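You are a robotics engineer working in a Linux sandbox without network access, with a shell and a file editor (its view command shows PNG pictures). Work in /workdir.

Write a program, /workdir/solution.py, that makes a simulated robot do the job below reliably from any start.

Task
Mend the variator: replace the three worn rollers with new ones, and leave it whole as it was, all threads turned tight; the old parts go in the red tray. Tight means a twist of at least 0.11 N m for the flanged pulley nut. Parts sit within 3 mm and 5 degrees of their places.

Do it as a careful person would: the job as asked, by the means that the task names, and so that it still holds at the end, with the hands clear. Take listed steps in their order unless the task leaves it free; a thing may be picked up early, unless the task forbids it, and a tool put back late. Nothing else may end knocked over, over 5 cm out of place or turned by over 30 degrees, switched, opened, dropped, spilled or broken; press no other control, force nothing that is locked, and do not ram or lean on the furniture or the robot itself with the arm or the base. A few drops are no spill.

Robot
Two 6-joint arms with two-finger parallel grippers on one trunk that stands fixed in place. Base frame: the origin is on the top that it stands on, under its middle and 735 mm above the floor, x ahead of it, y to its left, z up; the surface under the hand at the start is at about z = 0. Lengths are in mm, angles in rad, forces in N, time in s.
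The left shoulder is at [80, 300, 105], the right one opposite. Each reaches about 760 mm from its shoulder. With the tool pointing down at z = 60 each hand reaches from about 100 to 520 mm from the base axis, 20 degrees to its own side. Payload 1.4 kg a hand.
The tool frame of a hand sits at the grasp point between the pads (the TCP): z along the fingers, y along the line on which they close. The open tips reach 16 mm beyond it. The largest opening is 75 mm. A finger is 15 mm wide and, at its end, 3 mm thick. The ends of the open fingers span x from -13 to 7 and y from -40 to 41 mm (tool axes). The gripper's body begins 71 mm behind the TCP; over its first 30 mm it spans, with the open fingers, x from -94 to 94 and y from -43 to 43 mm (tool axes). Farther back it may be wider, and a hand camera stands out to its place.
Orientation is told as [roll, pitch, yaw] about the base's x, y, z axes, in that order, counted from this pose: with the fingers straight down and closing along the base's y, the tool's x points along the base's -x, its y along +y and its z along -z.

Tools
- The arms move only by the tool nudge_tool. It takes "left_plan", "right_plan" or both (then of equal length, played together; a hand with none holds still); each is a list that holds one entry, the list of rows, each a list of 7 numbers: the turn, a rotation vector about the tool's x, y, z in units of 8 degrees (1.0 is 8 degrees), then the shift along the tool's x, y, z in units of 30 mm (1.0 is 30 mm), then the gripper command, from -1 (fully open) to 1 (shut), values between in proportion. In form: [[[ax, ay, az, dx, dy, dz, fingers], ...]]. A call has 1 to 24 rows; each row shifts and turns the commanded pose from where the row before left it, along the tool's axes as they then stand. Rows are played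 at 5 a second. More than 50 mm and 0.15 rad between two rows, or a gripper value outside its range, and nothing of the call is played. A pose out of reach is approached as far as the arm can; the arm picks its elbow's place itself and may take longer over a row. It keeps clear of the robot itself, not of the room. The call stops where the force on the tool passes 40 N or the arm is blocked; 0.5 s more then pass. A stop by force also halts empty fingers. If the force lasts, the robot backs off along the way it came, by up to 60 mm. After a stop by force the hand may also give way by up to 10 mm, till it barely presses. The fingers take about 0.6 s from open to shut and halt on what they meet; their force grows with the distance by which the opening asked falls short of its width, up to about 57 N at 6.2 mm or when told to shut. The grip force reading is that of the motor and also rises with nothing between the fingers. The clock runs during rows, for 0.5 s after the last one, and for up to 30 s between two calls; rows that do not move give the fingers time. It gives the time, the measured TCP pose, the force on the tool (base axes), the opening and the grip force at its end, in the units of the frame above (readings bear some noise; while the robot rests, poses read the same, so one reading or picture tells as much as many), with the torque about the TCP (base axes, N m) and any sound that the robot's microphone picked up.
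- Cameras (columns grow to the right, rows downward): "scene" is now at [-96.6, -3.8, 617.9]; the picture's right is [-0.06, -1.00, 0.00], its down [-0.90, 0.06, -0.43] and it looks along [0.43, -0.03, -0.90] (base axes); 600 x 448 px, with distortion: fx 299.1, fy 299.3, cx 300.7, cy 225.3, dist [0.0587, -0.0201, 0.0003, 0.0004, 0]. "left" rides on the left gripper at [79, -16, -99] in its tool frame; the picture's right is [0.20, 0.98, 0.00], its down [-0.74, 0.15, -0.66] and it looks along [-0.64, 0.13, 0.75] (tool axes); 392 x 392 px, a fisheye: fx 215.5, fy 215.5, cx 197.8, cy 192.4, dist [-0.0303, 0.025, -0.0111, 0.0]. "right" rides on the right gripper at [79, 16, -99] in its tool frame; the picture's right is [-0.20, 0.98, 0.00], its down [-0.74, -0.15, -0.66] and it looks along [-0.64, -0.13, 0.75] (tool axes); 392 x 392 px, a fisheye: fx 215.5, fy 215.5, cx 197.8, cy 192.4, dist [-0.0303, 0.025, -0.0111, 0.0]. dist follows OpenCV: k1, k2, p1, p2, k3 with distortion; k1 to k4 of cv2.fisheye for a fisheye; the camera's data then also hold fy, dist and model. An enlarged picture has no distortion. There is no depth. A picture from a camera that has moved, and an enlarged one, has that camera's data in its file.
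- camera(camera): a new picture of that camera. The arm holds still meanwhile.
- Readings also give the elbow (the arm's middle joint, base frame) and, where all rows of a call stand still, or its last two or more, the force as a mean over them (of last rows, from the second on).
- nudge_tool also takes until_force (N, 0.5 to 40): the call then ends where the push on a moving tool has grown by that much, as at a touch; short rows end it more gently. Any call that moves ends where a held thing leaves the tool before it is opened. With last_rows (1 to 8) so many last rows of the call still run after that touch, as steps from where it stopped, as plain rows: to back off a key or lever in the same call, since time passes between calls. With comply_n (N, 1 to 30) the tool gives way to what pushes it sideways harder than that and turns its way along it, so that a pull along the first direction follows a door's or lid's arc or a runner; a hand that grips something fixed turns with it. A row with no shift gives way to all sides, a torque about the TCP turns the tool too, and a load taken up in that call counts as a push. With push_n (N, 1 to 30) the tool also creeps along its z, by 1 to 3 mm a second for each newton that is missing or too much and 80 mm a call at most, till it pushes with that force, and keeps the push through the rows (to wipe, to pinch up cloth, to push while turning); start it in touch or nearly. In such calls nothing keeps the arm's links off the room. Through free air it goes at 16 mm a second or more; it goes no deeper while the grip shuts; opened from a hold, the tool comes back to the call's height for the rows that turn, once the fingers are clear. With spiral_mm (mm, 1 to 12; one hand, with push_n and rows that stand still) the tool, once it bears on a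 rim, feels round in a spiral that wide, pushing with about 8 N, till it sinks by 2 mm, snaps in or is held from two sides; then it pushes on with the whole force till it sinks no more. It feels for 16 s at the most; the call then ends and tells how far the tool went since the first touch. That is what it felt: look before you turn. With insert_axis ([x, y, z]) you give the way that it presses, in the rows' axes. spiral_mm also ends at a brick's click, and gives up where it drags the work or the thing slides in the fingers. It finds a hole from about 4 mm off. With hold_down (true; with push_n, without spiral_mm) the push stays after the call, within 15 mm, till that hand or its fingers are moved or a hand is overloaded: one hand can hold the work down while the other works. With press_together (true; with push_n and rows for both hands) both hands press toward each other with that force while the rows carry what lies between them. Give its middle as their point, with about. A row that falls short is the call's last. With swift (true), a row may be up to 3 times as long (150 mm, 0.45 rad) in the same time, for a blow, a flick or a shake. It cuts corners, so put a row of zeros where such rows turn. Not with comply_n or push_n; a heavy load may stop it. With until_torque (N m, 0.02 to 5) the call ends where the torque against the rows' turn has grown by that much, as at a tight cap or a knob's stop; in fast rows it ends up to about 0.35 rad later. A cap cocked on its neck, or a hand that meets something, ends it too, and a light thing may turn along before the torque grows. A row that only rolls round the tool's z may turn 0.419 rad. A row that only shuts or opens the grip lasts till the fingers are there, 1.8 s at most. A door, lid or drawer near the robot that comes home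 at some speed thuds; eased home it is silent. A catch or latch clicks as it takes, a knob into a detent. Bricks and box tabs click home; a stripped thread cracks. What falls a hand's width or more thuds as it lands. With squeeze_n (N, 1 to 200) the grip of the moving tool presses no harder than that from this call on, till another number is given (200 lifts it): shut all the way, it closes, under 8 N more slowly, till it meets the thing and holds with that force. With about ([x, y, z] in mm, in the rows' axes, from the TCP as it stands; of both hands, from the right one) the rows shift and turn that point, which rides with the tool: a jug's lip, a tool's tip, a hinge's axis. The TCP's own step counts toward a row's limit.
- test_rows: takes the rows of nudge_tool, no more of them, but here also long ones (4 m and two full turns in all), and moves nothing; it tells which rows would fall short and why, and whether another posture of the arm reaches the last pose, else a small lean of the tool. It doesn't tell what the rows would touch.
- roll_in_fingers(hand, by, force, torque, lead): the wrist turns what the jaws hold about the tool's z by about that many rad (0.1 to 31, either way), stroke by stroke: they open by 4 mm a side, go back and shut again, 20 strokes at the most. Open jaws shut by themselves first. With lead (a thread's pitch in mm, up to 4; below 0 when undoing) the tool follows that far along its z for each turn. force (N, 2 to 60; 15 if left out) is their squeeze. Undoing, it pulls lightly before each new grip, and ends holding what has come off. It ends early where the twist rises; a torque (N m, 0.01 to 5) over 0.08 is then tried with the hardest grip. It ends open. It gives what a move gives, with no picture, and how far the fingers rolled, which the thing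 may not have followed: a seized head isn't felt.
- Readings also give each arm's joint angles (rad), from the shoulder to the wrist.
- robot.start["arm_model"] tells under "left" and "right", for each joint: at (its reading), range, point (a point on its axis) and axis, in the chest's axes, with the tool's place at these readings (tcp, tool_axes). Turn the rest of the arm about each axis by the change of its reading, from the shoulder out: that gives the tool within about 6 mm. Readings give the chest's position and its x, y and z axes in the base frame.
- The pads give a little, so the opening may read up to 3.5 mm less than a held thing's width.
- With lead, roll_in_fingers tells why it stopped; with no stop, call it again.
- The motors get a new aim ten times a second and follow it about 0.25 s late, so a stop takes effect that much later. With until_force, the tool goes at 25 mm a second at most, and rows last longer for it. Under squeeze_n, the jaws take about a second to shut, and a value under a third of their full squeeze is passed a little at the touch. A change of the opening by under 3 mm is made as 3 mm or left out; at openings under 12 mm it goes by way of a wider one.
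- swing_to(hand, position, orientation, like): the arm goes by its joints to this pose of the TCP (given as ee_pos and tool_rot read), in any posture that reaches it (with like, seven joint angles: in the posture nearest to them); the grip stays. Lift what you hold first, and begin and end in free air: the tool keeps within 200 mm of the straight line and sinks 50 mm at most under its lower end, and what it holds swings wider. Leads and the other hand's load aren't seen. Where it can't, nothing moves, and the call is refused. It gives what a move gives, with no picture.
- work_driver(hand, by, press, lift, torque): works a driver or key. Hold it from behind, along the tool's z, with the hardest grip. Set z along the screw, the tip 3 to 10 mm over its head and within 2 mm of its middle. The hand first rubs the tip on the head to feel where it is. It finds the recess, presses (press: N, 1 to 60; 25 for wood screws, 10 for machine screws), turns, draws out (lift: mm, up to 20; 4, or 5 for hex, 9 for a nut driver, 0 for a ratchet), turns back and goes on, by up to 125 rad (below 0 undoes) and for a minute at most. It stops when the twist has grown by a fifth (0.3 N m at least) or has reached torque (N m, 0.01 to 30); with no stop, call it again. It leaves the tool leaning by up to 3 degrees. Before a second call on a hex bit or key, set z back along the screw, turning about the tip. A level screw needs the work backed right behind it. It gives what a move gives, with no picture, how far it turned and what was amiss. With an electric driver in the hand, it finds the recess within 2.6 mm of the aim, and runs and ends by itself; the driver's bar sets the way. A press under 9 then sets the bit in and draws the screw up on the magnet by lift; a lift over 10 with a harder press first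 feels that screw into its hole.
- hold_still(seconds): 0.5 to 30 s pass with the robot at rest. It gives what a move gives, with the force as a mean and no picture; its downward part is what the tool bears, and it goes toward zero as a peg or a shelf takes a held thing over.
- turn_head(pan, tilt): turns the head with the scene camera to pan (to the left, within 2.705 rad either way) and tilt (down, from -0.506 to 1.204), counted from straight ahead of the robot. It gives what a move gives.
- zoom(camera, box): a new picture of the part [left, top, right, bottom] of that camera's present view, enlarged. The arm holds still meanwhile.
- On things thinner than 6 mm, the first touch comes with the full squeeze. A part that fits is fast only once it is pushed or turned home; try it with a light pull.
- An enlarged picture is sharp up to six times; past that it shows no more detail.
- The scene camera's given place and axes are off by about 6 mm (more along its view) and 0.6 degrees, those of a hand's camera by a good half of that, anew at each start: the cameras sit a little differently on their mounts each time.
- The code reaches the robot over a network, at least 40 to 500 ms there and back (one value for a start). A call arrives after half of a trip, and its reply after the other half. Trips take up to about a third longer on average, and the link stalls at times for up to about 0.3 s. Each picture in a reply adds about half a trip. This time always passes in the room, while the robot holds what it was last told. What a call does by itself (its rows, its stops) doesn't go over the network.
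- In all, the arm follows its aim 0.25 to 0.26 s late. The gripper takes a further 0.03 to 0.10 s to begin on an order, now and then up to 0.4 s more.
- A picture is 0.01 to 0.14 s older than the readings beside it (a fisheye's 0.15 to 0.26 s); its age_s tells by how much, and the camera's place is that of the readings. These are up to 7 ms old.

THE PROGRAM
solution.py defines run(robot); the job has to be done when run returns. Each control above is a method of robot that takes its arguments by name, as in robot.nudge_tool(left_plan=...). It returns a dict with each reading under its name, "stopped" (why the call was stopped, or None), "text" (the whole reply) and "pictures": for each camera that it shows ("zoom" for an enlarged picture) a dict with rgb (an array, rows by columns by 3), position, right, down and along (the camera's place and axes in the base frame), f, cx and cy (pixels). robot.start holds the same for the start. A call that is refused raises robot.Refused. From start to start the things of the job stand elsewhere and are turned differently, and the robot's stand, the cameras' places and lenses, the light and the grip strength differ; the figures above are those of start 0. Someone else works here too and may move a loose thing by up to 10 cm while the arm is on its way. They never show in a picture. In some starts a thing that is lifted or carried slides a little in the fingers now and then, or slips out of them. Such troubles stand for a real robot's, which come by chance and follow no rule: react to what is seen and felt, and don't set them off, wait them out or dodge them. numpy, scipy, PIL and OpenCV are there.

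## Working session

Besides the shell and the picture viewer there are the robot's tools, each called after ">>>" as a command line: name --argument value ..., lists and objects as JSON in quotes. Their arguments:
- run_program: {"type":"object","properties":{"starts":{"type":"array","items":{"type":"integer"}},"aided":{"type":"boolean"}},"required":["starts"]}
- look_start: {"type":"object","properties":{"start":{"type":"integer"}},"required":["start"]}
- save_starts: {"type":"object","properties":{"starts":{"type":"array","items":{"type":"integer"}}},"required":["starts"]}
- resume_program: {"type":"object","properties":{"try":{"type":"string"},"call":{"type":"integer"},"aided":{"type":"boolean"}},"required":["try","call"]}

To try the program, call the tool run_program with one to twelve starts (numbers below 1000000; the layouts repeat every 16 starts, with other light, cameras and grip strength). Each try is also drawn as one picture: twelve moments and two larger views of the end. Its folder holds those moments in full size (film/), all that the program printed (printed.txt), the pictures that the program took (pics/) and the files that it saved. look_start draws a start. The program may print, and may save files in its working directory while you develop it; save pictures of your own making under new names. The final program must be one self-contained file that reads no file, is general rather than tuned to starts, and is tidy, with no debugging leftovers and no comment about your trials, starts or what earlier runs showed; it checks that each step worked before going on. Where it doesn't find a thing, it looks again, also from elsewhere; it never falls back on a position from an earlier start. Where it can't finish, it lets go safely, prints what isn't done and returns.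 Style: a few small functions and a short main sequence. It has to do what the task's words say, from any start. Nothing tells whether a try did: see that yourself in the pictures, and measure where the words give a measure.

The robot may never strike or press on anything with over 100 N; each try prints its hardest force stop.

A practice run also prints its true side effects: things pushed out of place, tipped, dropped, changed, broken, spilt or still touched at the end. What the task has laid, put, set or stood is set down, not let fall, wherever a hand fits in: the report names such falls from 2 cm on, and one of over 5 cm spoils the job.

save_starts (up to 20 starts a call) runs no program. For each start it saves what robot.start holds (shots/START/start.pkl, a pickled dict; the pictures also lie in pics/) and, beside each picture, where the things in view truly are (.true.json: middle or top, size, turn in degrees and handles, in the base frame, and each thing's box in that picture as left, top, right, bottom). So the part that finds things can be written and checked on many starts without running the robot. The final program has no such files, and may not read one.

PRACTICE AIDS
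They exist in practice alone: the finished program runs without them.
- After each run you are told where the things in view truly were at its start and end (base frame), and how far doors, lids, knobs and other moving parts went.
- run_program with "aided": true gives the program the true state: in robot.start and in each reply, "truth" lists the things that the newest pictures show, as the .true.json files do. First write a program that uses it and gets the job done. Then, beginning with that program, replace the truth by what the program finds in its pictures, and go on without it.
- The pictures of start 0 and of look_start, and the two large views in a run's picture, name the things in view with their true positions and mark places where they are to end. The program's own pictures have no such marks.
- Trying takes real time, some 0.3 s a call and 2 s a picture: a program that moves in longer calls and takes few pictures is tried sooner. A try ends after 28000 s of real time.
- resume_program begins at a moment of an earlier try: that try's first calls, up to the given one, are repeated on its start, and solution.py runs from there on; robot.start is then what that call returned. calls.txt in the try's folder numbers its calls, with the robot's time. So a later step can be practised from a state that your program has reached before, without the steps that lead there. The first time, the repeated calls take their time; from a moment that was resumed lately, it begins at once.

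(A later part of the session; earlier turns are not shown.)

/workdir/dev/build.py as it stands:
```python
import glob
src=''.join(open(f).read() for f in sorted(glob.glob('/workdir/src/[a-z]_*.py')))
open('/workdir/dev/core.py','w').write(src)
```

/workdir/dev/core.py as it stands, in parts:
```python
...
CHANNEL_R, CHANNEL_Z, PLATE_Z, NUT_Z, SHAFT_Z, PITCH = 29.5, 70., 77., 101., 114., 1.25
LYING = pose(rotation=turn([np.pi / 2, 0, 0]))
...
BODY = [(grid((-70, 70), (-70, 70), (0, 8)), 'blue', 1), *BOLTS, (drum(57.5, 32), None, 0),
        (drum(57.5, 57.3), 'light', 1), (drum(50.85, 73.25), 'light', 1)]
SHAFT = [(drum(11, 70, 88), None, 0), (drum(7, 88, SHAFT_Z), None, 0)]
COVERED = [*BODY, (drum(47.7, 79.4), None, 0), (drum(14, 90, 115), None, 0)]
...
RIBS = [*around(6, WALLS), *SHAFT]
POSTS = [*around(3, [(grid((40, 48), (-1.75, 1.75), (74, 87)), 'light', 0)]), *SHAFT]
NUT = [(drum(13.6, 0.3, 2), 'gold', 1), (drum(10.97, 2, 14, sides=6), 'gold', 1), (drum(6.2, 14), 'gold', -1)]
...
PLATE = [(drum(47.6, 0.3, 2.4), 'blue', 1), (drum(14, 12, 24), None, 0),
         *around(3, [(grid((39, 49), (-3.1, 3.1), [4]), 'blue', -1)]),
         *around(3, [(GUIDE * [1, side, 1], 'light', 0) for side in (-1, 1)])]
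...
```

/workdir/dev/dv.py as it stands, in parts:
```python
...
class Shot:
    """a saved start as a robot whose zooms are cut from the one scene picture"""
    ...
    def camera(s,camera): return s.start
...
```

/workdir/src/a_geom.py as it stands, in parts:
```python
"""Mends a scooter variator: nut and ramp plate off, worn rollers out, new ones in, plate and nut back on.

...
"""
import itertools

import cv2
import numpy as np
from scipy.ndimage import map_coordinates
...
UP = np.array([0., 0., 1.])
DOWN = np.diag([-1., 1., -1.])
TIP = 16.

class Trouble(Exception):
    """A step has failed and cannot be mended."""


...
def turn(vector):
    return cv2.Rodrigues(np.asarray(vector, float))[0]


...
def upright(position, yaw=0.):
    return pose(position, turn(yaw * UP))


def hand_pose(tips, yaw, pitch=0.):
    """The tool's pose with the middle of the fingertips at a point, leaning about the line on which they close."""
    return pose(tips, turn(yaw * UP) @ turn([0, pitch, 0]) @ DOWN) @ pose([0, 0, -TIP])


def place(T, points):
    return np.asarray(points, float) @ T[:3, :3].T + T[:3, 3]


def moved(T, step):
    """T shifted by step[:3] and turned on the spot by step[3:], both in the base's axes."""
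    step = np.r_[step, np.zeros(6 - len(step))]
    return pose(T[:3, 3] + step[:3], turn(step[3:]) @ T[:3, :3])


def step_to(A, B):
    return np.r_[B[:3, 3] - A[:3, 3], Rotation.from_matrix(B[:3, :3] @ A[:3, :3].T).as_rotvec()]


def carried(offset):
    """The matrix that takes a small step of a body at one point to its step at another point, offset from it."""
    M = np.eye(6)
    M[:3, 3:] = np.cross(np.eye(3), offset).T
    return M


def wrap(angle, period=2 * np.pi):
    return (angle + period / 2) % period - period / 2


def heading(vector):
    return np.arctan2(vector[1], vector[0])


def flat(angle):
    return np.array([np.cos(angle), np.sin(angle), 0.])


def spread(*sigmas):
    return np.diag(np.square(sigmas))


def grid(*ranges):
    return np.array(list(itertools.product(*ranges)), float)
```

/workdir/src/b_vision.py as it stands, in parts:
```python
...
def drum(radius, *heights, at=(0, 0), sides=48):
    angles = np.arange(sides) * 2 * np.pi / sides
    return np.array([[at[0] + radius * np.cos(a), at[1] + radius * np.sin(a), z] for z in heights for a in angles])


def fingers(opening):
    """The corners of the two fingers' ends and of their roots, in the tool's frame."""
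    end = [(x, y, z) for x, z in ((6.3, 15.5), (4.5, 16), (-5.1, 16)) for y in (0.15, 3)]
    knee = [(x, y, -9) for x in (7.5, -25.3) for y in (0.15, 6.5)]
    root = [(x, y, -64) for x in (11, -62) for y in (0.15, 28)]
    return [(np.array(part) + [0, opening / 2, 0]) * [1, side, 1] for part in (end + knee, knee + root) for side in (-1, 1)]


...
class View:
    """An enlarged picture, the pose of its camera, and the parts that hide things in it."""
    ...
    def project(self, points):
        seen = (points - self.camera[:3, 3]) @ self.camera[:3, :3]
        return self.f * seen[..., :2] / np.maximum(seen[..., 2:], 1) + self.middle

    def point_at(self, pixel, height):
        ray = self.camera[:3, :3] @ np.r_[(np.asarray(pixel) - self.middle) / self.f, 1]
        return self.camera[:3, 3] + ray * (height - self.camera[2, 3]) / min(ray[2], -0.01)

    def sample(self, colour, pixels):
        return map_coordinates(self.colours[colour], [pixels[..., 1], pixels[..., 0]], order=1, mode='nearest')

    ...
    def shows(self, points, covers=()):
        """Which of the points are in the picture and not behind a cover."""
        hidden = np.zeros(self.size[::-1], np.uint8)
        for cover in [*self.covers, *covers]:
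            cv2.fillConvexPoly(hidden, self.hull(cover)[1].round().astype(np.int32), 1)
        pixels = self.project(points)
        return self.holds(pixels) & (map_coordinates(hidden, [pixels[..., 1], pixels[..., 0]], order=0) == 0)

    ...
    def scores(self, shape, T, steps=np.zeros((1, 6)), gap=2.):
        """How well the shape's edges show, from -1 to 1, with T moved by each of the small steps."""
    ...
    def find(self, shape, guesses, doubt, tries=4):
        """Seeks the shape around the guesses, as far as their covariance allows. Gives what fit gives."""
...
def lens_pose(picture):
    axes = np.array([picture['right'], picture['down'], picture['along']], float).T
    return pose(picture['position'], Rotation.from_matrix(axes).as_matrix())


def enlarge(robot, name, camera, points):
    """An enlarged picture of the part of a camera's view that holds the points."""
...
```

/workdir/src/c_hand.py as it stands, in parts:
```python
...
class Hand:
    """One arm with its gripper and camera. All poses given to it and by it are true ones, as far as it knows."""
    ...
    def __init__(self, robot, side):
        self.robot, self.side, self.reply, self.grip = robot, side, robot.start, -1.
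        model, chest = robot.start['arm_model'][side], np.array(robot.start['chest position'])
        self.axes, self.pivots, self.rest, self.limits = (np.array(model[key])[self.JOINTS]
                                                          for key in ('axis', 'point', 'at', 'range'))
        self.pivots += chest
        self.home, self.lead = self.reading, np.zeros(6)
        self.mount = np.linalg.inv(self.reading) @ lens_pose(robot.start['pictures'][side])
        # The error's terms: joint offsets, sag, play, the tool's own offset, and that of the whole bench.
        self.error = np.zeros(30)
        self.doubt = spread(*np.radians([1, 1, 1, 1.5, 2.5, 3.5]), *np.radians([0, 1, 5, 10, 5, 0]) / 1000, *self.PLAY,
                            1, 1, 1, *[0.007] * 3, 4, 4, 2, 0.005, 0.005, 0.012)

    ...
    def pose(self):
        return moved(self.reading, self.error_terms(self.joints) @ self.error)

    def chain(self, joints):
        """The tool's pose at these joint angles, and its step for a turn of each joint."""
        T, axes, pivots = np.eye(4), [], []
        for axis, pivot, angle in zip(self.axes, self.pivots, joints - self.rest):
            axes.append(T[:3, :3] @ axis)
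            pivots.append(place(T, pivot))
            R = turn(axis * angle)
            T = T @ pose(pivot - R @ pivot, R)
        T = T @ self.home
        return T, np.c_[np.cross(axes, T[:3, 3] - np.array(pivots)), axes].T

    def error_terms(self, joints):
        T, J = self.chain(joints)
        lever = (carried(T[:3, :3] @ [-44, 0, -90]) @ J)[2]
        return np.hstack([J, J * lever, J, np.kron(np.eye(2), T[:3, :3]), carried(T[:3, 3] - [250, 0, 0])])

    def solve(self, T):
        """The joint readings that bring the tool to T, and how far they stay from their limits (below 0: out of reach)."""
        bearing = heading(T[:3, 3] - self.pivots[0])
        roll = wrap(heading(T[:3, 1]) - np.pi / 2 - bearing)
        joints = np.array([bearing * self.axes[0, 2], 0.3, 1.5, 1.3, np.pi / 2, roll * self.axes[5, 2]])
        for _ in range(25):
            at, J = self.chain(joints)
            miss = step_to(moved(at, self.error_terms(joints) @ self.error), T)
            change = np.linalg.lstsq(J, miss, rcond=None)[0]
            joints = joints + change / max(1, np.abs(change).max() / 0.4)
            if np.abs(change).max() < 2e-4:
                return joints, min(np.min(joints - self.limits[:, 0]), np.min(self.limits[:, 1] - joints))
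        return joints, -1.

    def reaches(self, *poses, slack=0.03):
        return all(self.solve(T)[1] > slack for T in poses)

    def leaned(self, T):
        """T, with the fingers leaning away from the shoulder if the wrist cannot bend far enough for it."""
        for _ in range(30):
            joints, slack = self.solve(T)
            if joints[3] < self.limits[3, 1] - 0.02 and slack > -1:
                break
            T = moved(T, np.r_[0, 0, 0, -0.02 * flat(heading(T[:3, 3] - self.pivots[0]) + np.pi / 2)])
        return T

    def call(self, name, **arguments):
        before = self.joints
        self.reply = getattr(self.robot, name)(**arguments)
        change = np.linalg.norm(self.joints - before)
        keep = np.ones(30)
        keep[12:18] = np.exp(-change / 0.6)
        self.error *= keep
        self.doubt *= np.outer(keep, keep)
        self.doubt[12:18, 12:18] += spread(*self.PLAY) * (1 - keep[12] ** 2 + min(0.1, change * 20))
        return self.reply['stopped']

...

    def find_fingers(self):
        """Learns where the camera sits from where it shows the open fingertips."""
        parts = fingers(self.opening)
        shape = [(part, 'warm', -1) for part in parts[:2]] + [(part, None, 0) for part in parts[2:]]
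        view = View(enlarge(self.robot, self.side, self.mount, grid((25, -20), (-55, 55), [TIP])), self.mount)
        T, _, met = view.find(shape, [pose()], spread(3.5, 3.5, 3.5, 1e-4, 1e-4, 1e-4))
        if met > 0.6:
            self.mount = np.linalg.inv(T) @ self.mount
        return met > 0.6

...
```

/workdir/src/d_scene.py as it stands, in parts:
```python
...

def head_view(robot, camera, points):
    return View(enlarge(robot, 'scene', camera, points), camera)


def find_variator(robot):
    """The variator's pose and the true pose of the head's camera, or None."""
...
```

View /workdir/pics/a.png

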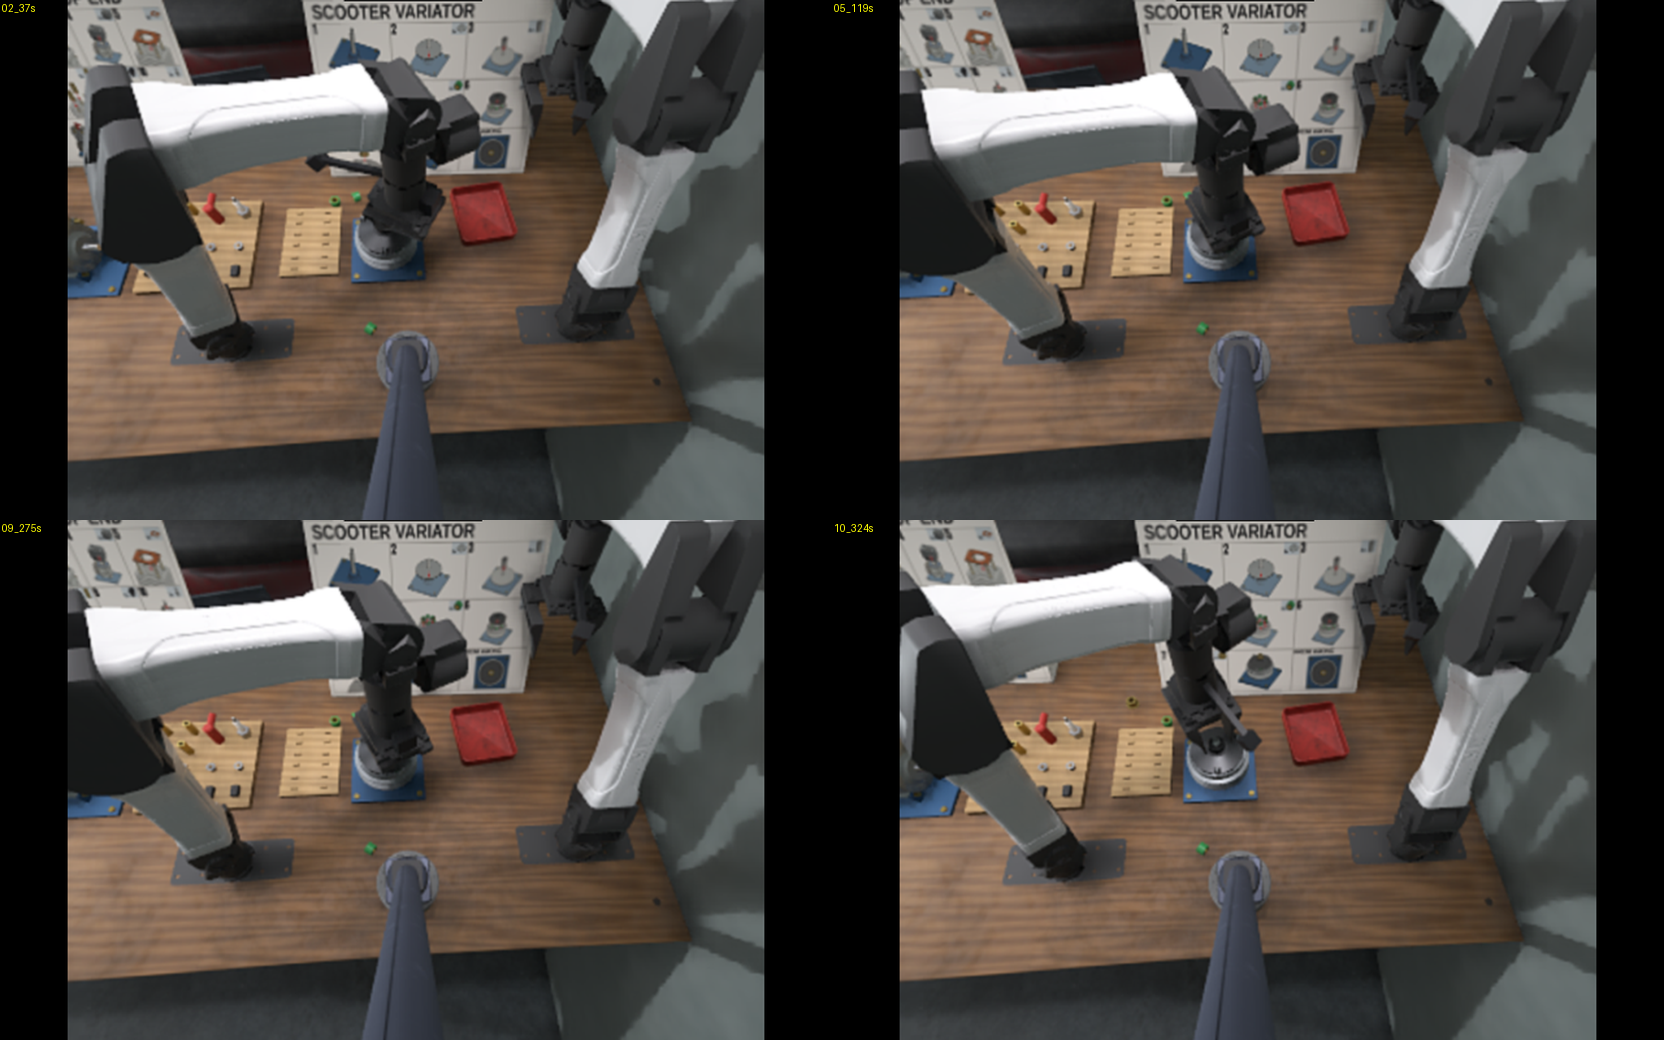

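```bash
cd /workdir; python3 - <<'EOF'
p='/workdir/src/a_geom.py'; s=open(p).read()
s=s.replace('''import itertools

import cv2''','''import itertools
from collections import namedtuple

import cv2''')
s=s.replace('''class Trouble(Exception):
    """A step has failed and cannot be mended."""
''','''class Mishap(Exception):
    """A try has failed; the step may look again and start anew."""


class Trouble(Exception):
    """A step has failed for good."""
''')
s=s.replace('''def hand_pose(tips, yaw, pitch=0.):
    """The tool's pose with the middle of the fingertips at a point, leaning about the line on which they close."""
    return pose(tips, turn(yaw * UP) @ turn([0, pitch, 0]) @ DOWN) @ pose([0, 0, -TIP])
''','''def hand_pose(point, yaw, pitch=0., lean=0., short=0.):
    """The tool's pose with the fingertips this short of a point; pitch is about the line on which they close."""
    return pose(point, turn(yaw * UP) @ turn([0, pitch, 0]) @ DOWN @ turn([lean, 0, 0])) @ pose([0, 0, -TIP - short])
''')
s=s.replace('''def flat(angle):''','''def apart(a, b):
    """The distance between points as seen from above."""
    return np.linalg.norm(np.asarray(a)[..., :2] - np.asarray(b)[..., :2], axis=-1)


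def flat(angle):''')
open(p,'w').write(s)

p='/workdir/src/c_hand.py'; s=open(p).read()
s=s.replace('''        self.home, self.lead = self.reading, np.zeros(6)
''','''        self.home, self.lead = self.reading, np.zeros(6)
        self.load, self.held = 0., []  # the width and the corners of what it holds
''')
s=s.replace('''    def chain(self''','''    def bearing(self, point):
        return heading(point - self.pivots[0])

    def chain(self''')
s=s.replace("bearing = heading(T[:3, 3] - self.pivots[0])","bearing = self.bearing(T[:3, 3])")
s=s.replace("flat(heading(T[:3, 3] - self.pivots[0]) + np.pi / 2)","flat(self.bearing(T[:3, 3]) + np.pi / 2)")
a=s.index("        return self.reply['stopped']"); b=s.index("    def find_fingers")
s=s[:a]+'''        if self.load and self.opening < self.load - 5:
            self.load, self.held = 0., []
            raise Mishap(f'something slipped out of the {self.side} hand')
        return self.reply['stopped']

    def rows(self, aims):
        steps = [step_to(np.eye(4), np.linalg.inv(A) @ B) for A, B in itertools.pairwise(aims)]
        return [[*map(float, np.r_[step[3:] / np.radians(8), step[:3] / 30]), float(self.grip)] for step in steps]

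    def play(self, aims, **options):
        """Plays the steps between these aims and a row of rest. Tells why it was stopped, if it was."""
        rows = self.rows([*aims, aims[-1]])
        for first in range(0, len(rows), 24):
            if stopped := self.call('nudge_tool', **{f'{self.side}_plan': [rows[first:first + 24]]}, **options):
                return stopped
        return None

    def follow(self, poses, pace=30., swing=0.138, **options):
        """Moves by as much as lies between these poses, one after the other, by pace mm and swing rad a row at most."""
        way = [self.solve(poses[0])[0]]
        for A, B in itertools.pairwise(poses):
            whole = step_to(A, B)
            count = int(max(np.linalg.norm(whole[:3]) / pace, np.linalg.norm(whole[3:]) / swing)) + 1
            way += [self.solve(moved(A, whole * (k + 1) / count))[0] for k in range(count)]
        aims = [self.chain(way[0] + self.lead)[0]]
        for before, after in itertools.pairwise(way):
            self.lead = np.clip(self.lead + 5 * (after - before), -self.STICKING, self.STICKING)
            aims.append(self.chain(after + self.lead)[0])
        stopped = self.play(aims, **options)
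        if stopped and not options:
            raise Mishap(f'the {self.side} arm was stopped: {stopped}')
        return stopped

    def lift(self, height, pace=8.):
        self.follow([self.pose, self.leaned(moved(self.pose, height * UP))], pace)

    def go(self, T, within=np.inf, pace=8.):
        """Moves straight to T and goes on correcting till it is that near. Gives the distance that is left."""
        for share in (1, 0.9, 0.8, 0.7, 0.7):
            self.follow([self.pose, moved(self.pose, share * step_to(self.pose, T))], pace)
            miss = step_to(self.pose, T) - carried(TIP * UP)[:, 3:] @ step_to(self.pose, T)[3:] * [1, 1, 1, 0, 0, 0]
            if np.linalg.norm(miss * [1, 1, 0.6, 25, 25, 25]) < within:
                break
        return np.linalg.norm(miss[:3])

    def aloft(self, T):
        """T at the travelling height, well away from the mast and from the arm's own foot."""
        at = np.r_[T[:2, 3], max(T[2, 3], 155)]
        for centre, radius in ((np.zeros(3), 150), (self.pivots[0], 195)) * 3:
            at += max(0, radius - apart(at, centre)) * flat(heading(at - centre))
        return self.leaned(pose(at, T[:3, :3]))

    def route(self, start, end):
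        """The poses on the way up from start, across and down to end."""
        ends = [self.aloft(T) for T in (start, end)]
        first, last = (self.solve(T)[0] for T in ends)
        count = int(max(np.abs(last - first).max() / 0.26, apart(ends[0][:3, 3], ends[1][:3, 3]) / 64)) + 1
        across = []
        for part in np.linspace(0, 1, count + 1)[1:-1]:
            joints = first + part * (last - first)
            turned = moved(self.chain(joints)[0], self.error_terms(joints) @ self.error)
            across.append(self.aloft(pose(ends[0][:3, 3] * (1 - part) + ends[1][:3, 3] * part, turned[:3, :3])))
        up, down = (self.leaned(moved(T, max(0, 95 - T[2, 3]) * UP)) for T in (start, end))
        return [start, up, ends[0], *across, ends[1], down, self.leaned(end)]

    def travel(self, T):
        self.follow(self.route(self.pose, T), 33)

    def allows(self, T):
        """Whether the arm can travel to T and move a little there without meeting the robot itself."""
        if not self.reaches(T, moved(T, 20 * UP)):
            return False
        way = self.route(self.pose, T) + [moved(T, 5 * flat(angle)) for angle in np.arange(4) * np.pi / 2]
        aims = [self.chain(self.solve(P)[0])[0] for P in way[:1] + way[1:][-24:]]
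        return 'every row is in reach' in self.robot.test_rows(**{f'{self.side}_plan': [self.rows(aims)]})

    def open_to(self, width):
        self.load, self.held, self.grip = 0., [], 1 - 2 * min(width, 75) / 75
        self.play([pose()])

    def take(self, width, force=40):
        """Shuts the fingers on a thing of this width."""
        self.grip = 1.
        self.play([pose()], squeeze_n=force)
        if abs(self.opening - width) > 2.5:
            raise Mishap(f'the {self.side} fingers shut to {self.opening} mm, not {width}')
        self.load = self.opening

    def look(self, points):
        T = self.pose
        picture = enlarge(self.robot, self.side, T @ self.mount, points)
        return View(picture, T @ self.mount, [place(T, part) for part in fingers(self.opening) + self.held])

    def locate(self, shape, radius, guesses, doubt, least=0.4):
        """The pose of a thing of this radius near the guesses, from a new picture."""
        margin = radius + 2.5 * np.sqrt(doubt.diagonal()[:3].max())
        view = self.look(guesses[0][:3, 3] + np.vstack([drum(margin, 0, sides=8), drum(12, -10, 16, sides=4)]))
        T, _, met = view.find(shape, guesses, doubt)
        self.met = met
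        if met < least:
            raise Mishap(f'the {self.side} camera does not show the part where it should be')
        return T

'''+s[b:]
open(p,'w').write(s)

p='/workdir/src/d_scene.py'; s=open(p).read()
s=s.rstrip('\n')+'''


def cells(low, high, height=0.):
    """A level grid of points between two corners."""
    steps = [np.arange(a, b, CELL) for a, b in zip(low[:2], high[:2])]
    return np.dstack(np.meshgrid(*steps, [height], indexing='ij'))


def depth_in(mask):
    """For each cell of a grid, how far it lies inside the mask."""
    return CELL * cv2.distanceTransform(mask.astype(np.uint8), cv2.DIST_L2, 5).clip(0, 1000)


def tray_spot(view, points):
    """The point with the most red around it, and how far that reaches."""
    room = depth_in(np.pad(view.shows(points) & (view.share('red', points) > 0.8), 1))[1:-1, 1:-1]
    best = np.unravel_index(cv2.GaussianBlur(room, (0, 0), 1.5).argmax(), room.shape)
    return points[best], room[best]


def green_spots(view, variator):
    """Where the picture shows green things of a roller's size outside the variator, the plainest first."""
    green = view.colours['green'] > 0.25 * (view.colours['light'] + 8)
    count, labels, stats, middles = cv2.connectedComponentsWithStats(
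        cv2.morphologyEx(green.astype(np.uint8), cv2.MORPH_CLOSE, np.ones((3, 3))))
    spots = []
    for area, middle in zip(stats[1:, cv2.CC_STAT_AREA], middles[1:]):
        at = view.point_at(middle, 12)
        size = area * (((at - view.camera[:3, 3]) @ view.camera[:3, 2]) / view.f) ** 2
        on_wood = np.mean(view.share('blue', at + drum(24, 0)) < -0.2) > 0.25
        inside = apart(view.point_at(middle, CHANNEL_Z), variator[:3, 3]) < 46
        if not inside and size > (60 if on_wood else 200) and apart(at, (0, 0)) < 560:
            spots.append((min(size, 250), at))
    return [at for _, at in sorted(spots, key=lambda spot: -spot[0])]


def hand_points(opening):
    """Points all over the fingers, the gripper's body and its camera, in the tool's frame."""
    between = [a + share * (b - a) for part in fingers(opening) for a, b in itertools.combinations(part, 2)
               for share in (0, 0.25, 0.5, 0.75, 1)]
    body = grid(np.linspace(-94, 30, 13), np.linspace(-43, 43, 9), (-71, -100))
    return np.vstack([np.unique(np.round(between), axis=0), body, grid((62, 78, 94), (-30, -10, 10, 30), (-78, -110))])


class Bench:
    """The two hands and what is known of the things before them."""

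    def __init__(self, robot):
        self.robot, self.hands = robot, [Hand(robot, side) for side in ('left', 'right')]
        self.ready, self.away, self.parked, self.shape, self.posts = set(), set(), {}, COVERED, None
        for pan, tilt in (robot.start['head pan, tilt'], (0, 1.05), (0.3, 1.1), (-0.3, 1.1)):
            if not np.allclose((pan, tilt), robot.start['head pan, tilt']):
                robot.turn_head(pan=pan, tilt=tilt)
            if found := find_variator(robot):
                break
        else:
            raise Trouble('the variator was not found')
        self.variator, self.eye = found
        self.axis = self.variator[:3, 3]
        self.main = min(self.hands, key=lambda hand: apart(hand.pivots[0], self.axis))
        self.table = cells((0, -420), (560, 420))

    def survey(self):
        """Maps from the head's picture how much bare table lies round each point, and how high things may stand."""
        view = head_view(self.robot, self.eye, grid((30, 480), (-380, 380), [0]))
        light = np.log(view.sample('light', view.project(self.table)) + 8)
        tones = cv2.GaussianBlur(np.dstack([view.share(c, self.table) for c in ('blue', 'green')] + [light]), (0, 0), 1)
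        blue, green, light = np.abs(tones - np.median(tones[20:120, 70:-70], (0, 1))).transpose(2, 0, 1)
        wood = (blue < 0.2) & (green < 0.11) & view.shows(self.table)
        bare = wood & (green < 0.037) & (light < 0.7)
        low = wood | (green > 0.2)
        self.room = depth_in(bare)
        self.heights = np.where(bare, 0, np.where(low, 25, np.maximum(55, 1.5 * depth_in(~low))))
        self.heights[~view.shows(self.table, [place(self.variator, np.vstack([drum(100, 0), drum(55, 100)]))])] = 0
        return view

    def clearance(self, points):
        """How far these points stay from the variator."""
        posts = [] if self.posts is None else [(self.axis + 44 * flat(self.posts + k * 2 * np.pi / 3), 4, 89) for k in range(3)]
        solids = [(self.axis, radius, top) for radius, top in ((57.5, 57.5), (51, 69.5), (11, 88), (7, SHAFT_Z))]
        return min(np.maximum(apart(points, at) - radius, points[:, 2] - top).min() for at, radius, top in solids + posts)

    def crowding(self, points):
        """The share of these points that may lie within other things."""
        i, j = ((points[:, :2] - self.table[0, 0, :2]) / CELL).round().astype(int).clip(0, np.array(self.room.shape) - 1).T
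        return np.mean(points[:, 2] < self.heights[i, j] + 5)

    def rest(self, *hands):
        for hand in self.away & set(hands):
            hand.travel(hand.home)
            self.away.remove(hand)

    def use(self, hand):
        """Gives the bench to this hand. The first time, it learns its errors from three views of the variator."""
        self.rest(*set(self.hands) - {hand})
        self.away.add(hand)
        if hand not in self.ready:
            for angle in (0, 1.2, -1.2):
                hand.travel(hand_pose(self.axis + 142 * UP, hand.bearing(self.axis) + angle))
                if angle == 0 and not hand.find_fingers():
                    raise Mishap(f'the {hand.side} camera does not show the fingers')
                self.sight(hand)
            self.ready.add(hand)
        return hand

    def sight(self, hand):
        for _ in range(2):
            if view := hand.sight(self.shape, self.variator):
                return view
        raise Mishap(f'the {hand.side} camera does not show the variator')

    def free_spots(self, radius, near):
        """Points of the table with bare room for a thing of this radius, the roomiest and nearest first."""
        points, room = self.table[::4, ::4].reshape(-1, 3), self.room[::4, ::4].ravel()
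        cost = 0.15 * apart(points, near) - np.minimum(room, radius + 30)
        usable = (room > radius + 6) & (apart(points, (0, 0)) > 125) & (points[:, 0] > 50) & (points[:, 0] < 400)
        for hand in self.hands:
            usable &= apart(points, hand.pivots[0]) > 160
        return points[usable][np.argsort(cost[usable])]


'''
s=s.replace('''def head_view(''','''CELL = 3.


def head_view(''',1)
open(p,'w').write(s)
EOF
cat > src/e_job.py <<'EOF'
# ---------------------------------------------------------------- the nut and the ramp plate

Part = namedtuple('Part', 'name shape radius height grip width opening period')
THE_NUT = Part('nut', NUT, 13.6, 14, 4.5, 18.3, 32, np.pi / 3)
THE_PLATE = Part('ramp plate', PLATE, 47.6, 24, 14.5, 27.8, 44, 2 * np.pi / 3)


def turns_of(part, T):
    return [T @ upright((0, 0, 0), angle) for angle in np.arange(-0.5, 0.5, 0.1 if part is THE_NUT else 0.04) * part.period]


def measure_held(hand, shape, radius, held):
    """The pose of a held thing in the tool's frame, given where it was."""
    hand.held = []
    return np.linalg.inv(hand.pose) @ hand.locate(shape, radius, [hand.pose @ held], spread(*[1.2] * 3, *[0.035] * 3))


def park(bench, part, held, near):
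    """Sets the held part down on the bare table."""
    hand = bench.main
    bench.survey()
    for spot in bench.free_spots(part.radius, near)[:60]:
        for angle in (0, 0.8, -0.8, 1.5, -1.5):
            G = hand_pose(spot + part.grip * UP, hand.bearing(spot) + angle)
            if not bench.crowding(place(G, hand_points(part.opening))[::-1][:250]) and hand.allows(G):
                G = moved(G, spot - (G @ held)[:3, 3])
                bench.parked[part.name] = G @ held
                return set_down(hand, G, part.opening)
    raise Trouble(f'there is no room for the {part.name}')


def set_down(hand, G, opening):
    hand.travel(moved(G, 22 * UP))
    hand.go(moved(G, 8 * UP), 2)
    hand.go(moved(G, -1.5 * UP), pace=4)
    hand.open_to(opening)
    hand.lift(30)


def fetch(bench, part, grips):
    """Picks the parked part up by the first of the grips, in its own frame, that can be reached. Gives its pose in the hand."""
    hand, T = bench.use(bench.main), bench.parked[part.name]
    hand.open_to(part.opening)
    grip = next((grip for grip in grips if hand.allows(T @ grip)), None)
    if grip is None:
        raise Trouble(f'the {part.name} is out of reach')
    hand.travel(moved(T @ grip, 45 * UP))
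    T = hand.locate(part.shape, part.radius, turns_of(part, T), spread(4, 4, 2, 0.015, 0.015, 0.04))
    hand.go(moved(upright(T[:3, 3], heading(T[:3, 0])) @ grip, 14 * UP), 1)
    T = hand.locate(part.shape, part.radius, [T], spread(1, 1, 1, 0.01, 0.01, 0.02))
    hand.go(upright(T[:3, 3], heading(T[:3, 0])) @ grip, 0.7)
    hand.take(part.width)
    hand.lift(30)
    return measure_held(hand, part.shape, part.radius, np.linalg.inv(grip))


def put_over_shaft(bench, part, held, T, seat):
    """Lowers the held part over the shaft till its foot is at the seat's height."""
    hand = bench.main
    outline = np.vstack([drum(part.radius, 0, 6), drum(14, part.height)])
    top = SHAFT_Z + 2 if part is THE_NUT else SHAFT_Z - 8
    hand.travel(moved(T, (SHAFT_Z + 8) * UP) @ np.linalg.inv(held))
    for height in (top + 6, top):
        hand.held = [place(held, outline)]
        bench.sight(hand)
        hand.go(moved(T, height * UP) @ np.linalg.inv(held), 0.4)
    bench.sight(hand)
    hand.go(moved(T, top * UP) @ np.linalg.inv(held), 0.35)
    hand.go(moved(T, (seat - 1.5) * UP) @ np.linalg.inv(held), pace=2.5)
    return (hand.pose @ held)[2, 3] - seat


def see_nut(bench, height):
    bench.sight(bench.main)
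    guesses = turns_of(THE_NUT, upright(bench.axis + height * UP))
    return bench.main.locate(NUT, 16, guesses, spread(0.5, 0.5, 1.5, 0.01, 0.01, 0.06))


def nut_grip(bench, height, yaw):
    return hand_pose(bench.axis + (height + THE_NUT.grip) * UP, yaw)


def grip_nut(bench, nut, way):
    """Turns the open hand back round the nut and grips two flats. Gives the hand's yaw."""
    hand = bench.main
    middle = hand.bearing(bench.axis)
    now = middle + wrap(heading(hand.pose[:3, 1]) - np.pi / 2 - middle)
    first = middle - 1.35 * way
    first += wrap(heading(nut[:3, 0]) - first, np.pi / 3)
    level = hand.pose[2, 3] - TIP - THE_NUT.grip
    level = level if level > nut[2, 3] + 5 else nut[2, 3]
    count = int(abs(first - now) / 0.137) + 2
    hand.follow([hand.pose] + [nut_grip(bench, level, yaw) for yaw in np.linspace(now, first, count)[1:]])
    hand.go(nut_grip(bench, nut[2, 3], first), 0.8)
    hand.take(THE_NUT.width)
    return first


def turn_nut(bench, nut, first, way, **options):
    """Turns the gripped nut as far as the wrist goes, up (way 1) or down (-1). Gives its pose and why it stopped."""
    hand = bench.main
    by = hand.bearing(bench.axis) + way * np.pi / 2 - first
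    parts = np.linspace(0, by, int(abs(by) / 0.137) + 2)
    stopped = hand.follow([nut_grip(bench, nut[2, 3] + part * PITCH / (2 * np.pi), first + part) for part in parts], **options)
    by += wrap(heading(hand.pose[:3, 1]) - np.pi / 2 - first - by)
    return upright(nut[:3, 3] + by * PITCH / (2 * np.pi) * UP, first + by), stopped


def take_off_nut(bench):
    hand = bench.use(bench.main)
    hand.open_to(THE_NUT.opening)
    hand.travel(nut_grip(bench, NUT_Z + 20, hand.bearing(bench.axis) - 1.35))
    nut = see_nut(bench, NUT_Z)
    for stroke in range(24):
        nut, _ = turn_nut(bench, nut, grip_nut(bench, nut, 1), 1)
        if nut[2, 3] > NUT_Z + 7:
            before = hand.pose
            hand.lift(5)
            if hand.pose[2, 3] > before[2, 3] + 2.5:
                hand.lift(20, 5)
                held = measure_held(hand, NUT, 16, np.linalg.inv(before) @ nut)
                return park(bench, THE_NUT, held, hand.home[:3, 3] * [0.6, 1, 0])
            hand.follow([moved(before, 5 * UP), before])
        hand.open_to(THE_NUT.opening)
        if stroke % 4 == 0:
            nut = see_nut(bench, nut[2, 3])
    raise Trouble('the nut does not come off')


def hub_grips(bench):
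    """Ways to hold the plate's hub on the variator, the one that lifts it highest first."""
    hand = bench.main
    grips = [hand_pose(bench.axis + (PLATE_Z + THE_PLATE.grip) * UP, hand.bearing(bench.axis) + angle)
             for angle in (1.4, -1.4, 1, -1, 0.5, -0.5, 0)]
    return [G for G in grips if hand.reaches(G, moved(G, 32 * UP))]


def take_off_plate(bench):
    hand, G = bench.use(bench.main), hub_grips(bench)[0]
    hand.open_to(THE_PLATE.opening)
    hand.travel(moved(G, 32 * UP))
    for height in (12, 0):
        bench.sight(hand)
        hand.go(moved(G, height * UP), 0.6)
    hand.take(THE_PLATE.width)
    held = np.linalg.inv(hand.pose) @ upright(bench.axis + PLATE_Z * UP)
    hand.lift(32, 4)
    bench.shape = [*BODY, *SHAFT]
    park(bench, THE_PLATE, held, (120, 0.45 * hand.home[1, 3]))


def put_on_plate(bench):
    hand, seat = bench.use(bench.main), upright(bench.axis, bench.posts)
    bench.parked[THE_PLATE.name] = bench.parked[THE_PLATE.name] @ upright((0, 0, 0), bench.posts)
    held = fetch(bench, THE_PLATE, [np.linalg.inv(moved(seat, PLATE_Z * UP)) @ G for G in hub_grips(bench)])
    left = put_over_shaft(bench, THE_PLATE, held, seat, PLATE_Z)
    if left > 1.5:
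        raise Trouble('the ramp plate does not go home')
    hand.open_to(THE_PLATE.opening)
    bench.shape = COVERED
    hand.lift(30)


def put_on_nut(bench):
    hand = bench.use(bench.main)
    T = bench.parked[THE_NUT.name]
    yaws = sorted(np.arange(6) * np.pi / 3, key=lambda yaw: abs(wrap(heading(T[:3, 0]) + yaw - hand.bearing(T[:3, 3]))))
    held = fetch(bench, THE_NUT, [hand_pose(THE_NUT.grip * UP, yaw) for yaw in yaws])
    first = hand.bearing(bench.axis) + np.pi / 2
    seat = upright(bench.axis, heading((hand_pose((0, 0, 0), first) @ held)[:3, 0]))
    left = put_over_shaft(bench, THE_NUT, held, seat, NUT_Z + 8)
    if left > 2:
        raise Trouble('the nut does not go on')
    nut = hand.pose @ held
    for stroke in range(24):
        near = nut[2, 3] < NUT_Z + 1.5
        nut, tight = turn_nut(bench, nut, first, -1, **(dict(swing=0.05, until_torque=0.25) if near else {}))
        hand.open_to(THE_NUT.opening)
        if tight:
            return hand.lift(25)
        if stroke % 4 == 1 or near:
            nut = see_nut(bench, nut[2, 3])
        first = grip_nut(bench, nut, -1)
    raise Trouble('the nut does not get tight')


EOF
cat > src/f_rollers.py <<'EOF'
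# ---------------------------------------------------------------- the rollers

ENDS, GIRTH = 14.4, 19.3


def in_channel(bench, angle, out=0., up=0.):
    return upright(bench.axis, angle) @ pose([CHANNEL_R + out, 0, CHANNEL_Z + up]) @ LYING


def find_posts(bench, view):
    """How the sheave is turned, from its channels' walls and its three guide posts."""
    def best(shape, angles):
        return max(angles, key=lambda angle: view.scores(shape, upright(bench.axis, angle), gap=1.5)[0])

    walls = best(RIBS, np.radians(np.arange(0, 60, 0.4)))
    return best(POSTS, (walls, walls + np.pi / 3))


def read_channels(bench):
    """What the head sees in the six channels: the angles of those with a 'new' roller, a 'worn' one or 'none'."""
    bench.rest(*bench.hands)
    view = head_view(bench.robot, bench.eye, bench.axis + drum(62, 55, 100, sides=8))
    bench.posts = find_posts(bench, view)
    channels = dict(new=[], worn=[], none=[])
    for angle in bench.posts + np.radians(np.arange(30, 360, 60)):
        points = place(upright(bench.axis, angle), grid(np.arange(24, 36), np.arange(-5, 6), [CHANNEL_Z + 7]))
        points = points[view.shows(points, [bench.axis + part[0] for part in SHAFT])]
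        green, blue = (np.median(view.share(colour, points)) for colour in ('green', 'blue'))
        channels['new' if green > 0.25 else 'worn' if blue < -0.15 else 'none'].append(angle)
    return channels


def channel_grip(bench, hand, angle):
    """The best pose in which this hand can hold a roller in the channel by its ends, or None."""
    middle, points = in_channel(bench, angle)[:3, 3], hand_points(24)
    for pitch, flip in grid(np.radians([0, 7, -7, 14, -14, 21, -21, 28, -28]), (0, np.pi)):
        G = hand_pose(middle, angle + flip, pitch, short=2)
        upper = place(G, points[points[:, 2] < TIP - 8])
        if bench.clearance(upper) > 3 and hand.reaches(G, moved(G, 24 * UP), slack=0.05):
            return G
    return None


def over_channel(bench, hand, angle, G):
    """Brings the hand to just above the pose G at a channel, coming from outside and above."""
    hand.travel(moved(G, 32 * UP + 6 * flat(angle)))
    for height in (20, 11.5):
        bench.sight(hand)
        hand.go(moved(G, height * UP), 0.5)


def leave_channel(hand, angle):
    start = hand.pose
    hand.follow([start, moved(start, 16 * UP), hand.leaned(moved(start, 32 * UP + 6 * flat(angle)))], 6)


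def drop_in_tray(bench, hand, spot):
    """Lays the held roller down in the tray, near the spot or wherever the tray is now."""
    pitch = next(pitch for pitch in np.arange(0, -0.8, -0.1) if hand.reaches(hand_pose(spot + 50 * UP, hand.bearing(spot), pitch)))
    hand.travel(hand_pose(spot + 110 * UP, hand.bearing(spot), pitch))
    points = cells(spot - 170, spot + 170, 14)
    spot, room = tray_spot(hand.look(points[::8, ::8].reshape(-1, 3)), points)
    if room < 22:
        raise Mishap('the tray is not where it was')
    G = hand_pose([*spot[:2], 15], hand.bearing(spot), pitch, short=2)
    hand.go(moved(G, 35 * UP), pace=25)
    hand.go(G)
    hand.open_to(26)
    hand.lift(40, 15)


def take_out_worn_rollers(bench):
    for _ in range(8):
        worn = read_channels(bench)['worn']
        if not worn:
            return
        spot, room = tray_spot(bench.survey(), bench.table + 14 * UP)
        hand = bench.use(min(bench.hands, key=lambda hand: apart(hand.pivots[0], spot)))
        for angle in worn:
            G = channel_grip(bench, hand, angle)
            hand.open_to(23)
            over_channel(bench, hand, angle, G)
            hand.go(G, 0.7, pace=4)
            hand.take(ENDS, 30)
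            hand.held = [drum(12, TIP - 9, TIP + 13)]
            leave_channel(hand, angle)
            drop_in_tray(bench, hand, spot)
    raise Trouble('worn rollers are left in the variator')


def stands(T):
    return abs(T[2, 2]) > 0.7


def along_sight(view, point, sigma):
    """The covariance of a roller's pose that is doubtful mostly in its distance from the camera."""
    ray = (point - view.camera[:3, 3]) / np.linalg.norm(point - view.camera[:3, 3])
    doubt = spread(1.5, 1.5, 1.5, 0.04, 0.04, 0.15)
    doubt[:3, :3] += sigma ** 2 * np.outer(ray, ray)
    return doubt


def inspect_roller(bench, hand, spot):
    """Looks down on the spot and gives the pose of the loose roller that lies or stands nearest to it."""
    hand.travel(hand.aloft(hand_pose(spot, hand.bearing(spot))))
    for radius in (45, 130):
        view = hand.look(spot + drum(radius, 0, sides=8))
        for at in sorted(green_spots(view, bench.variator), key=lambda at: apart(at, spot))[:2]:
            guesses = [upright(at)] + [upright(at, yaw) @ LYING for yaw in np.radians(np.arange(0, 180, 15))]
            T, _, met = view.find(roller, guesses, along_sight(view, at, 6), tries=8)
            if met > 0.5:
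                return T
    raise Mishap('no roller is where the head saw one')


def roller_grips(bench, T, takers):
    """Ways to grip a loose roller, the best first: (hand, the tool's pose, width). Takers can put it straight in."""
    points = hand_points(34)
    upper, ways = points[points[:, 2] < TIP - 22], []
    yaws = np.arange(12) * np.pi / 6 if stands(T) else heading(T[:3, 2]) - np.pi / 2 + np.arange(4) * np.pi / 2
    for k, yaw in enumerate(yaws):
        width = GIRTH if stands(T) or k % 2 else ENDS
        for pitch, lean in grid(np.radians([0, 6, -6, 12, -12, 20, -20, 27, -27, 35, -35]), np.radians([0, 8, -8, 16, -16])):
            G = hand_pose(T[:3, 3], yaw, pitch, lean, 1.5 if width == ENDS else -2)
            if bench.clearance(place(G, points)) > 6 and place(G, points)[:, 2].min() > 1:
                cost = (0 if stands(T) and abs(pitch) > 0.6 else 0.7 + abs(pitch)) + 2 * abs(lean)
                cost += 30 * bench.crowding(place(G, upper))
                ways += [(cost + (width == GIRTH) + (hand not in takers) + apart(hand.pivots[0], T[:3, 3]) / 1500
                          + 0.02 * abs(wrap(yaw - hand.bearing(T[:3, 3]))), hand, G, width)
                         for hand in bench.hands if apart(hand.pivots[0], T[:3, 3]) < 520]
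    return [way[1:] for way in sorted(ways, key=lambda way: way[0])]


def pick_roller(bench, T, takers):
    """Picks up the loose roller at T. Gives the hand, the roller's pose in it, and the width by which it is held."""
    for hand, G, width in roller_grips(bench, T, takers):
        if hand.reaches(G, moved(G, 20 * UP)) and bench.use(hand).allows(G):
            break
    else:
        raise Mishap('a new roller is out of reach')
    hand.open_to(width + 14)
    hand.travel(moved(G, 38 * UP))
    for height, doubt in ((16, spread(3, 3, 2.5, 0.04, 0.04, 0.12)), (0, spread(1, 1, 1.2, 0.04, 0.04, 0.05))):
        seen = hand.locate(roller, 14, [T], doubt)
        yaw = 0 if stands(T) else wrap(heading(seen[:3, 2]) - heading(T[:3, 2]), np.pi)
        G, T = upright(seen[:3, 3], yaw) @ pose(-T[:3, 3]) @ G, seen
        hand.go(moved(G, height * UP), 0.8)
    hand.take(width, 30)
    held = np.linalg.inv(hand.pose) @ T
    hand.lift(25)
    if width == ENDS:
        held = pose(held[:3, 3] * [1, 0, 1]) @ LYING
    return hand, measure_held(hand, roller, 14, held), width


def lay_aside(bench, hand, held, takers):
    """Lays the held roller where it can be taken by its ends; a standing one is tipped over if the grip allows."""
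    now = hand.pose
    pitch = -np.arcsin(now[2, 0] / np.hypot(now[2, 0], now[2, 2]))
    if stands(now @ held) and abs(pitch) > 0.5:
        pitch -= np.sign(pitch) * np.radians(72)
    points = hand_points(34)
    upper = points[points[:, 2] < TIP - 15]
    for spot in bench.free_spots(14, (140, 0.4 * hand.home[1, 3]))[:150]:
        if not any(taker.reaches(hand_pose(spot + 30 * UP, taker.bearing(spot))) for taker in takers):
            continue
        for angle in (0, 0.8, -0.8, 1.5, -1.5):
            G = hand_pose(spot, hand.bearing(spot) + angle, pitch)
            G = moved(G, np.r_[spot[:2] - (G @ held)[:2, 3], 1.5 - place(G @ held, drum(10, -7, 7))[:, 2].min()])
            if not bench.crowding(place(G, upper)) and bench.clearance(place(G, points)) > 15 and hand.allows(G):
                return set_down(hand, G, 34)
    raise Trouble('there is no room to lay a roller down')


def seat_roller(bench, hand, held, angle):
    """Puts the held roller into the channel."""
    G = channel_grip(bench, hand, angle)
    G = moved(G, in_channel(bench, angle, 1, 0.5)[:3, 3] - (G @ held)[:3, 3])
    G = moved(G, max(0, CHANNEL_Z + 1.5 - place(G, [0, 0, TIP])[2]) * UP)
    hand.held = [place(held, drum(10.5, -8, 8))]
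    over_channel(bench, hand, angle, G)
    hand.go(G, pace=2.5)
    hand.open_to(22)
    leave_channel(hand, angle)


def put_in_new_rollers(bench):
    for _ in range(14):
        empty = read_channels(bench)['none']
        if not empty:
            return
        spots = green_spots(bench.survey(), bench.variator)
        if not spots:
            raise Trouble('a new roller was not found')
        takers = [hand for hand in bench.hands if any(channel_grip(bench, hand, angle) is not None for angle in empty)]
        hand = bench.use(min(bench.hands, key=lambda hand: apart(hand.pivots[0], spots[0]) - 120 * (hand in takers)))
        hand, held, width = pick_roller(bench, inspect_roller(bench, hand, spots[0]), takers)
        if width == ENDS and hand in takers:
            seat_roller(bench, hand, held, next(angle for angle in empty if channel_grip(bench, hand, angle) is not None))
        else:
            lay_aside(bench, hand, held, takers)
    raise Trouble('a channel is left without a new roller')


EOF
python3 dev/build.py
cat > dev/t18.py <<'EOF'
from dv import *
R=Shot(0); b=Bench.__new__(Bench); b.hands=[Hand(R,s) for s in('left','right')]; b.posts=np.radians(60)
for at in ((225,30),(275,30),(275,-20),(225,-70),(275,-120)):
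    b.axis=np.array([*at,0.])
    for h in b.hands:
        o=[]
        for a in np.radians(np.arange(30,360,60)):
            G=channel_grip(b,h,a)
            o.append('   --   ' if G is None else '%4d,%3d'%(np.degrees(wrap(heading(G[:3,1])-np.pi/2-a)),np.degrees(np.arcsin(G[2,0]))))
        print(at,h.side,*o)
for k in range(16):
    R=Shot(k); b=Bench.__new__(Bench); b.robot=R; b.eye=lens_pose(R.start['pictures']['scene']); b.hands=[Hand(R,s) for s in('left','right')]
    b.variator=pose([t for t in R.truth if 'finned' in t['name']][0]['centre'][:2]+[0]); b.axis=b.variator[:3,3]; b.table=cells((0,-420),(560,420))
    v=b.survey(); m=min(b.hands,key=lambda h:apart(h.pivots[0],b.axis))
    print(k,[tuple(map(int,p[:2])) for p in green_spots(v,b.variator)],'tray',*tray_spot(v,b.table+14*UP),m.side,'plate',b.free_spots(47.6,(120,.45*m.home[1,3]))[:1],'nut',b.free_spots(13.6,m.home[:3,3]*[.6,1,0])[:1])
EOF
cd dev; time python3 t18.py
```

```text
(225, 30) left    --       --       --       --       --       --   
(225, 30) right    --       --       --       --       --       --   
(275, 30) left    --       --       --       --       --       --   
(275, 30) right    --       --       --       --       --       --   
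(275, -20) left    --       --       --       --       --       --   
(275, -20) right    --       --       --       --       --       --   
(225, -70) left    --       --       --       --       --       --   
(225, -70) right    --       --       --       --       --       --   
(275, -120) left    --       --       --       --       --       --   
(275, -120) right    --       --       --       --       --       --   
0 [(348, 96), (334, 140), (64, 69)] tray [ 300. -156.   14.] 53.95349 left plate [[ 96. 144.   0.]] nut [[384. 264.   0.]]
1 [(326, 63), (156, 170), (106, 91)] tray [ 234. -126.   14.] 35.3628 left plate [[ 108. -108.    0.]] nut [[360. 240.   0.]]
2 [(423, 58), (365, 127), (121, 31)] tray [ 225. -168.   14.] 37.153496 right plate [[ 120. -120.    0.]] nut [[ 228. -312.    0.]]
3 [(379, 213), (147, 46), (122, 238)] tray [ 249. -141.   14.] 52.134895 left plate [[120. -60.   0.]] nut [[300. 252.   0.]]
4 [(369, -36), (122, 35), (157, 208)] tray [ 303. -186.   14.] 52.725594 right plate [[ 120. -132.    0.]] nut [[ 240. -300.    0.]]
5 [(354, -115), (319, 167), (154, 177)] tray [ 297. -213.   14.] 60.0 right plate [[ 132. -132.    0.]] nut [[ 240. -324.    0.]]
6 [(269, 222), (216, 220), (138, -50)] tray [ 243. -198.   14.] 49.134895 right plate [[  72. -120.    0.]] nut [[ 240. -312.    0.]]
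7 [(373, 178), (110, 33), (87, 172)] tray [ 300. -135.   14.] 55.725594 left plate [[108. 108.   0.]] nut [[240. 276.   0.]]
8 [(377, 12), (140, -66), (113, 112)] tray [ 300. -306.   14.] 55.725594 right plate [[  60. -120.    0.]] nut [[ 204. -228.    0.]]
9 [(322, 118), (79, 19), (250, 270)] tray [ 276. -156.   14.] 54.53489 left plate [[ 84. 120.   0.]] nut [[336. 252.   0.]]
10 [(142, -38), (155, 51), (149, 99)] tray [ 210. -105.   14.] 32.372097 left plate [[ 60. 120.   0.]] nut [[156. 168.   0.]]
11 [(376, 49), (150, -46), (97, 132)] tray [ 192. -201.   14.] 35.3628 right plate [[  96. -120.    0.]] nut [[ 264. -360.    0.]]
12 [(296, 196), (70, 132), (152, 246)] tray [ 264. -138.   14.] 55.181396 left plate [[ 96. -96.   0.]] nut [[384. 264.   0.]]
13 [(394, -47), (416, 226), (298, 162)] tray [ 324. -150.   14.] 59.3628 left plate [[120. 120.   0.]] nut [[168. 180.   0.]]
14 [(384, -61), (129, 99), (100, 15)] tray [ 288. -219.   14.] 47.9535 right plate [[  84. -120.    0.]] nut [[ 288. -348.    0.]]
15 [(414, 64), (154, 52), (63, 128)] tray [ 234. -144.   14.] 39.544197 left plate [[144. 144.   0.]] nut [[156. 168.   0.]]
real	0m1.888s
user	0m1.466s
sys	0m0.163s
```

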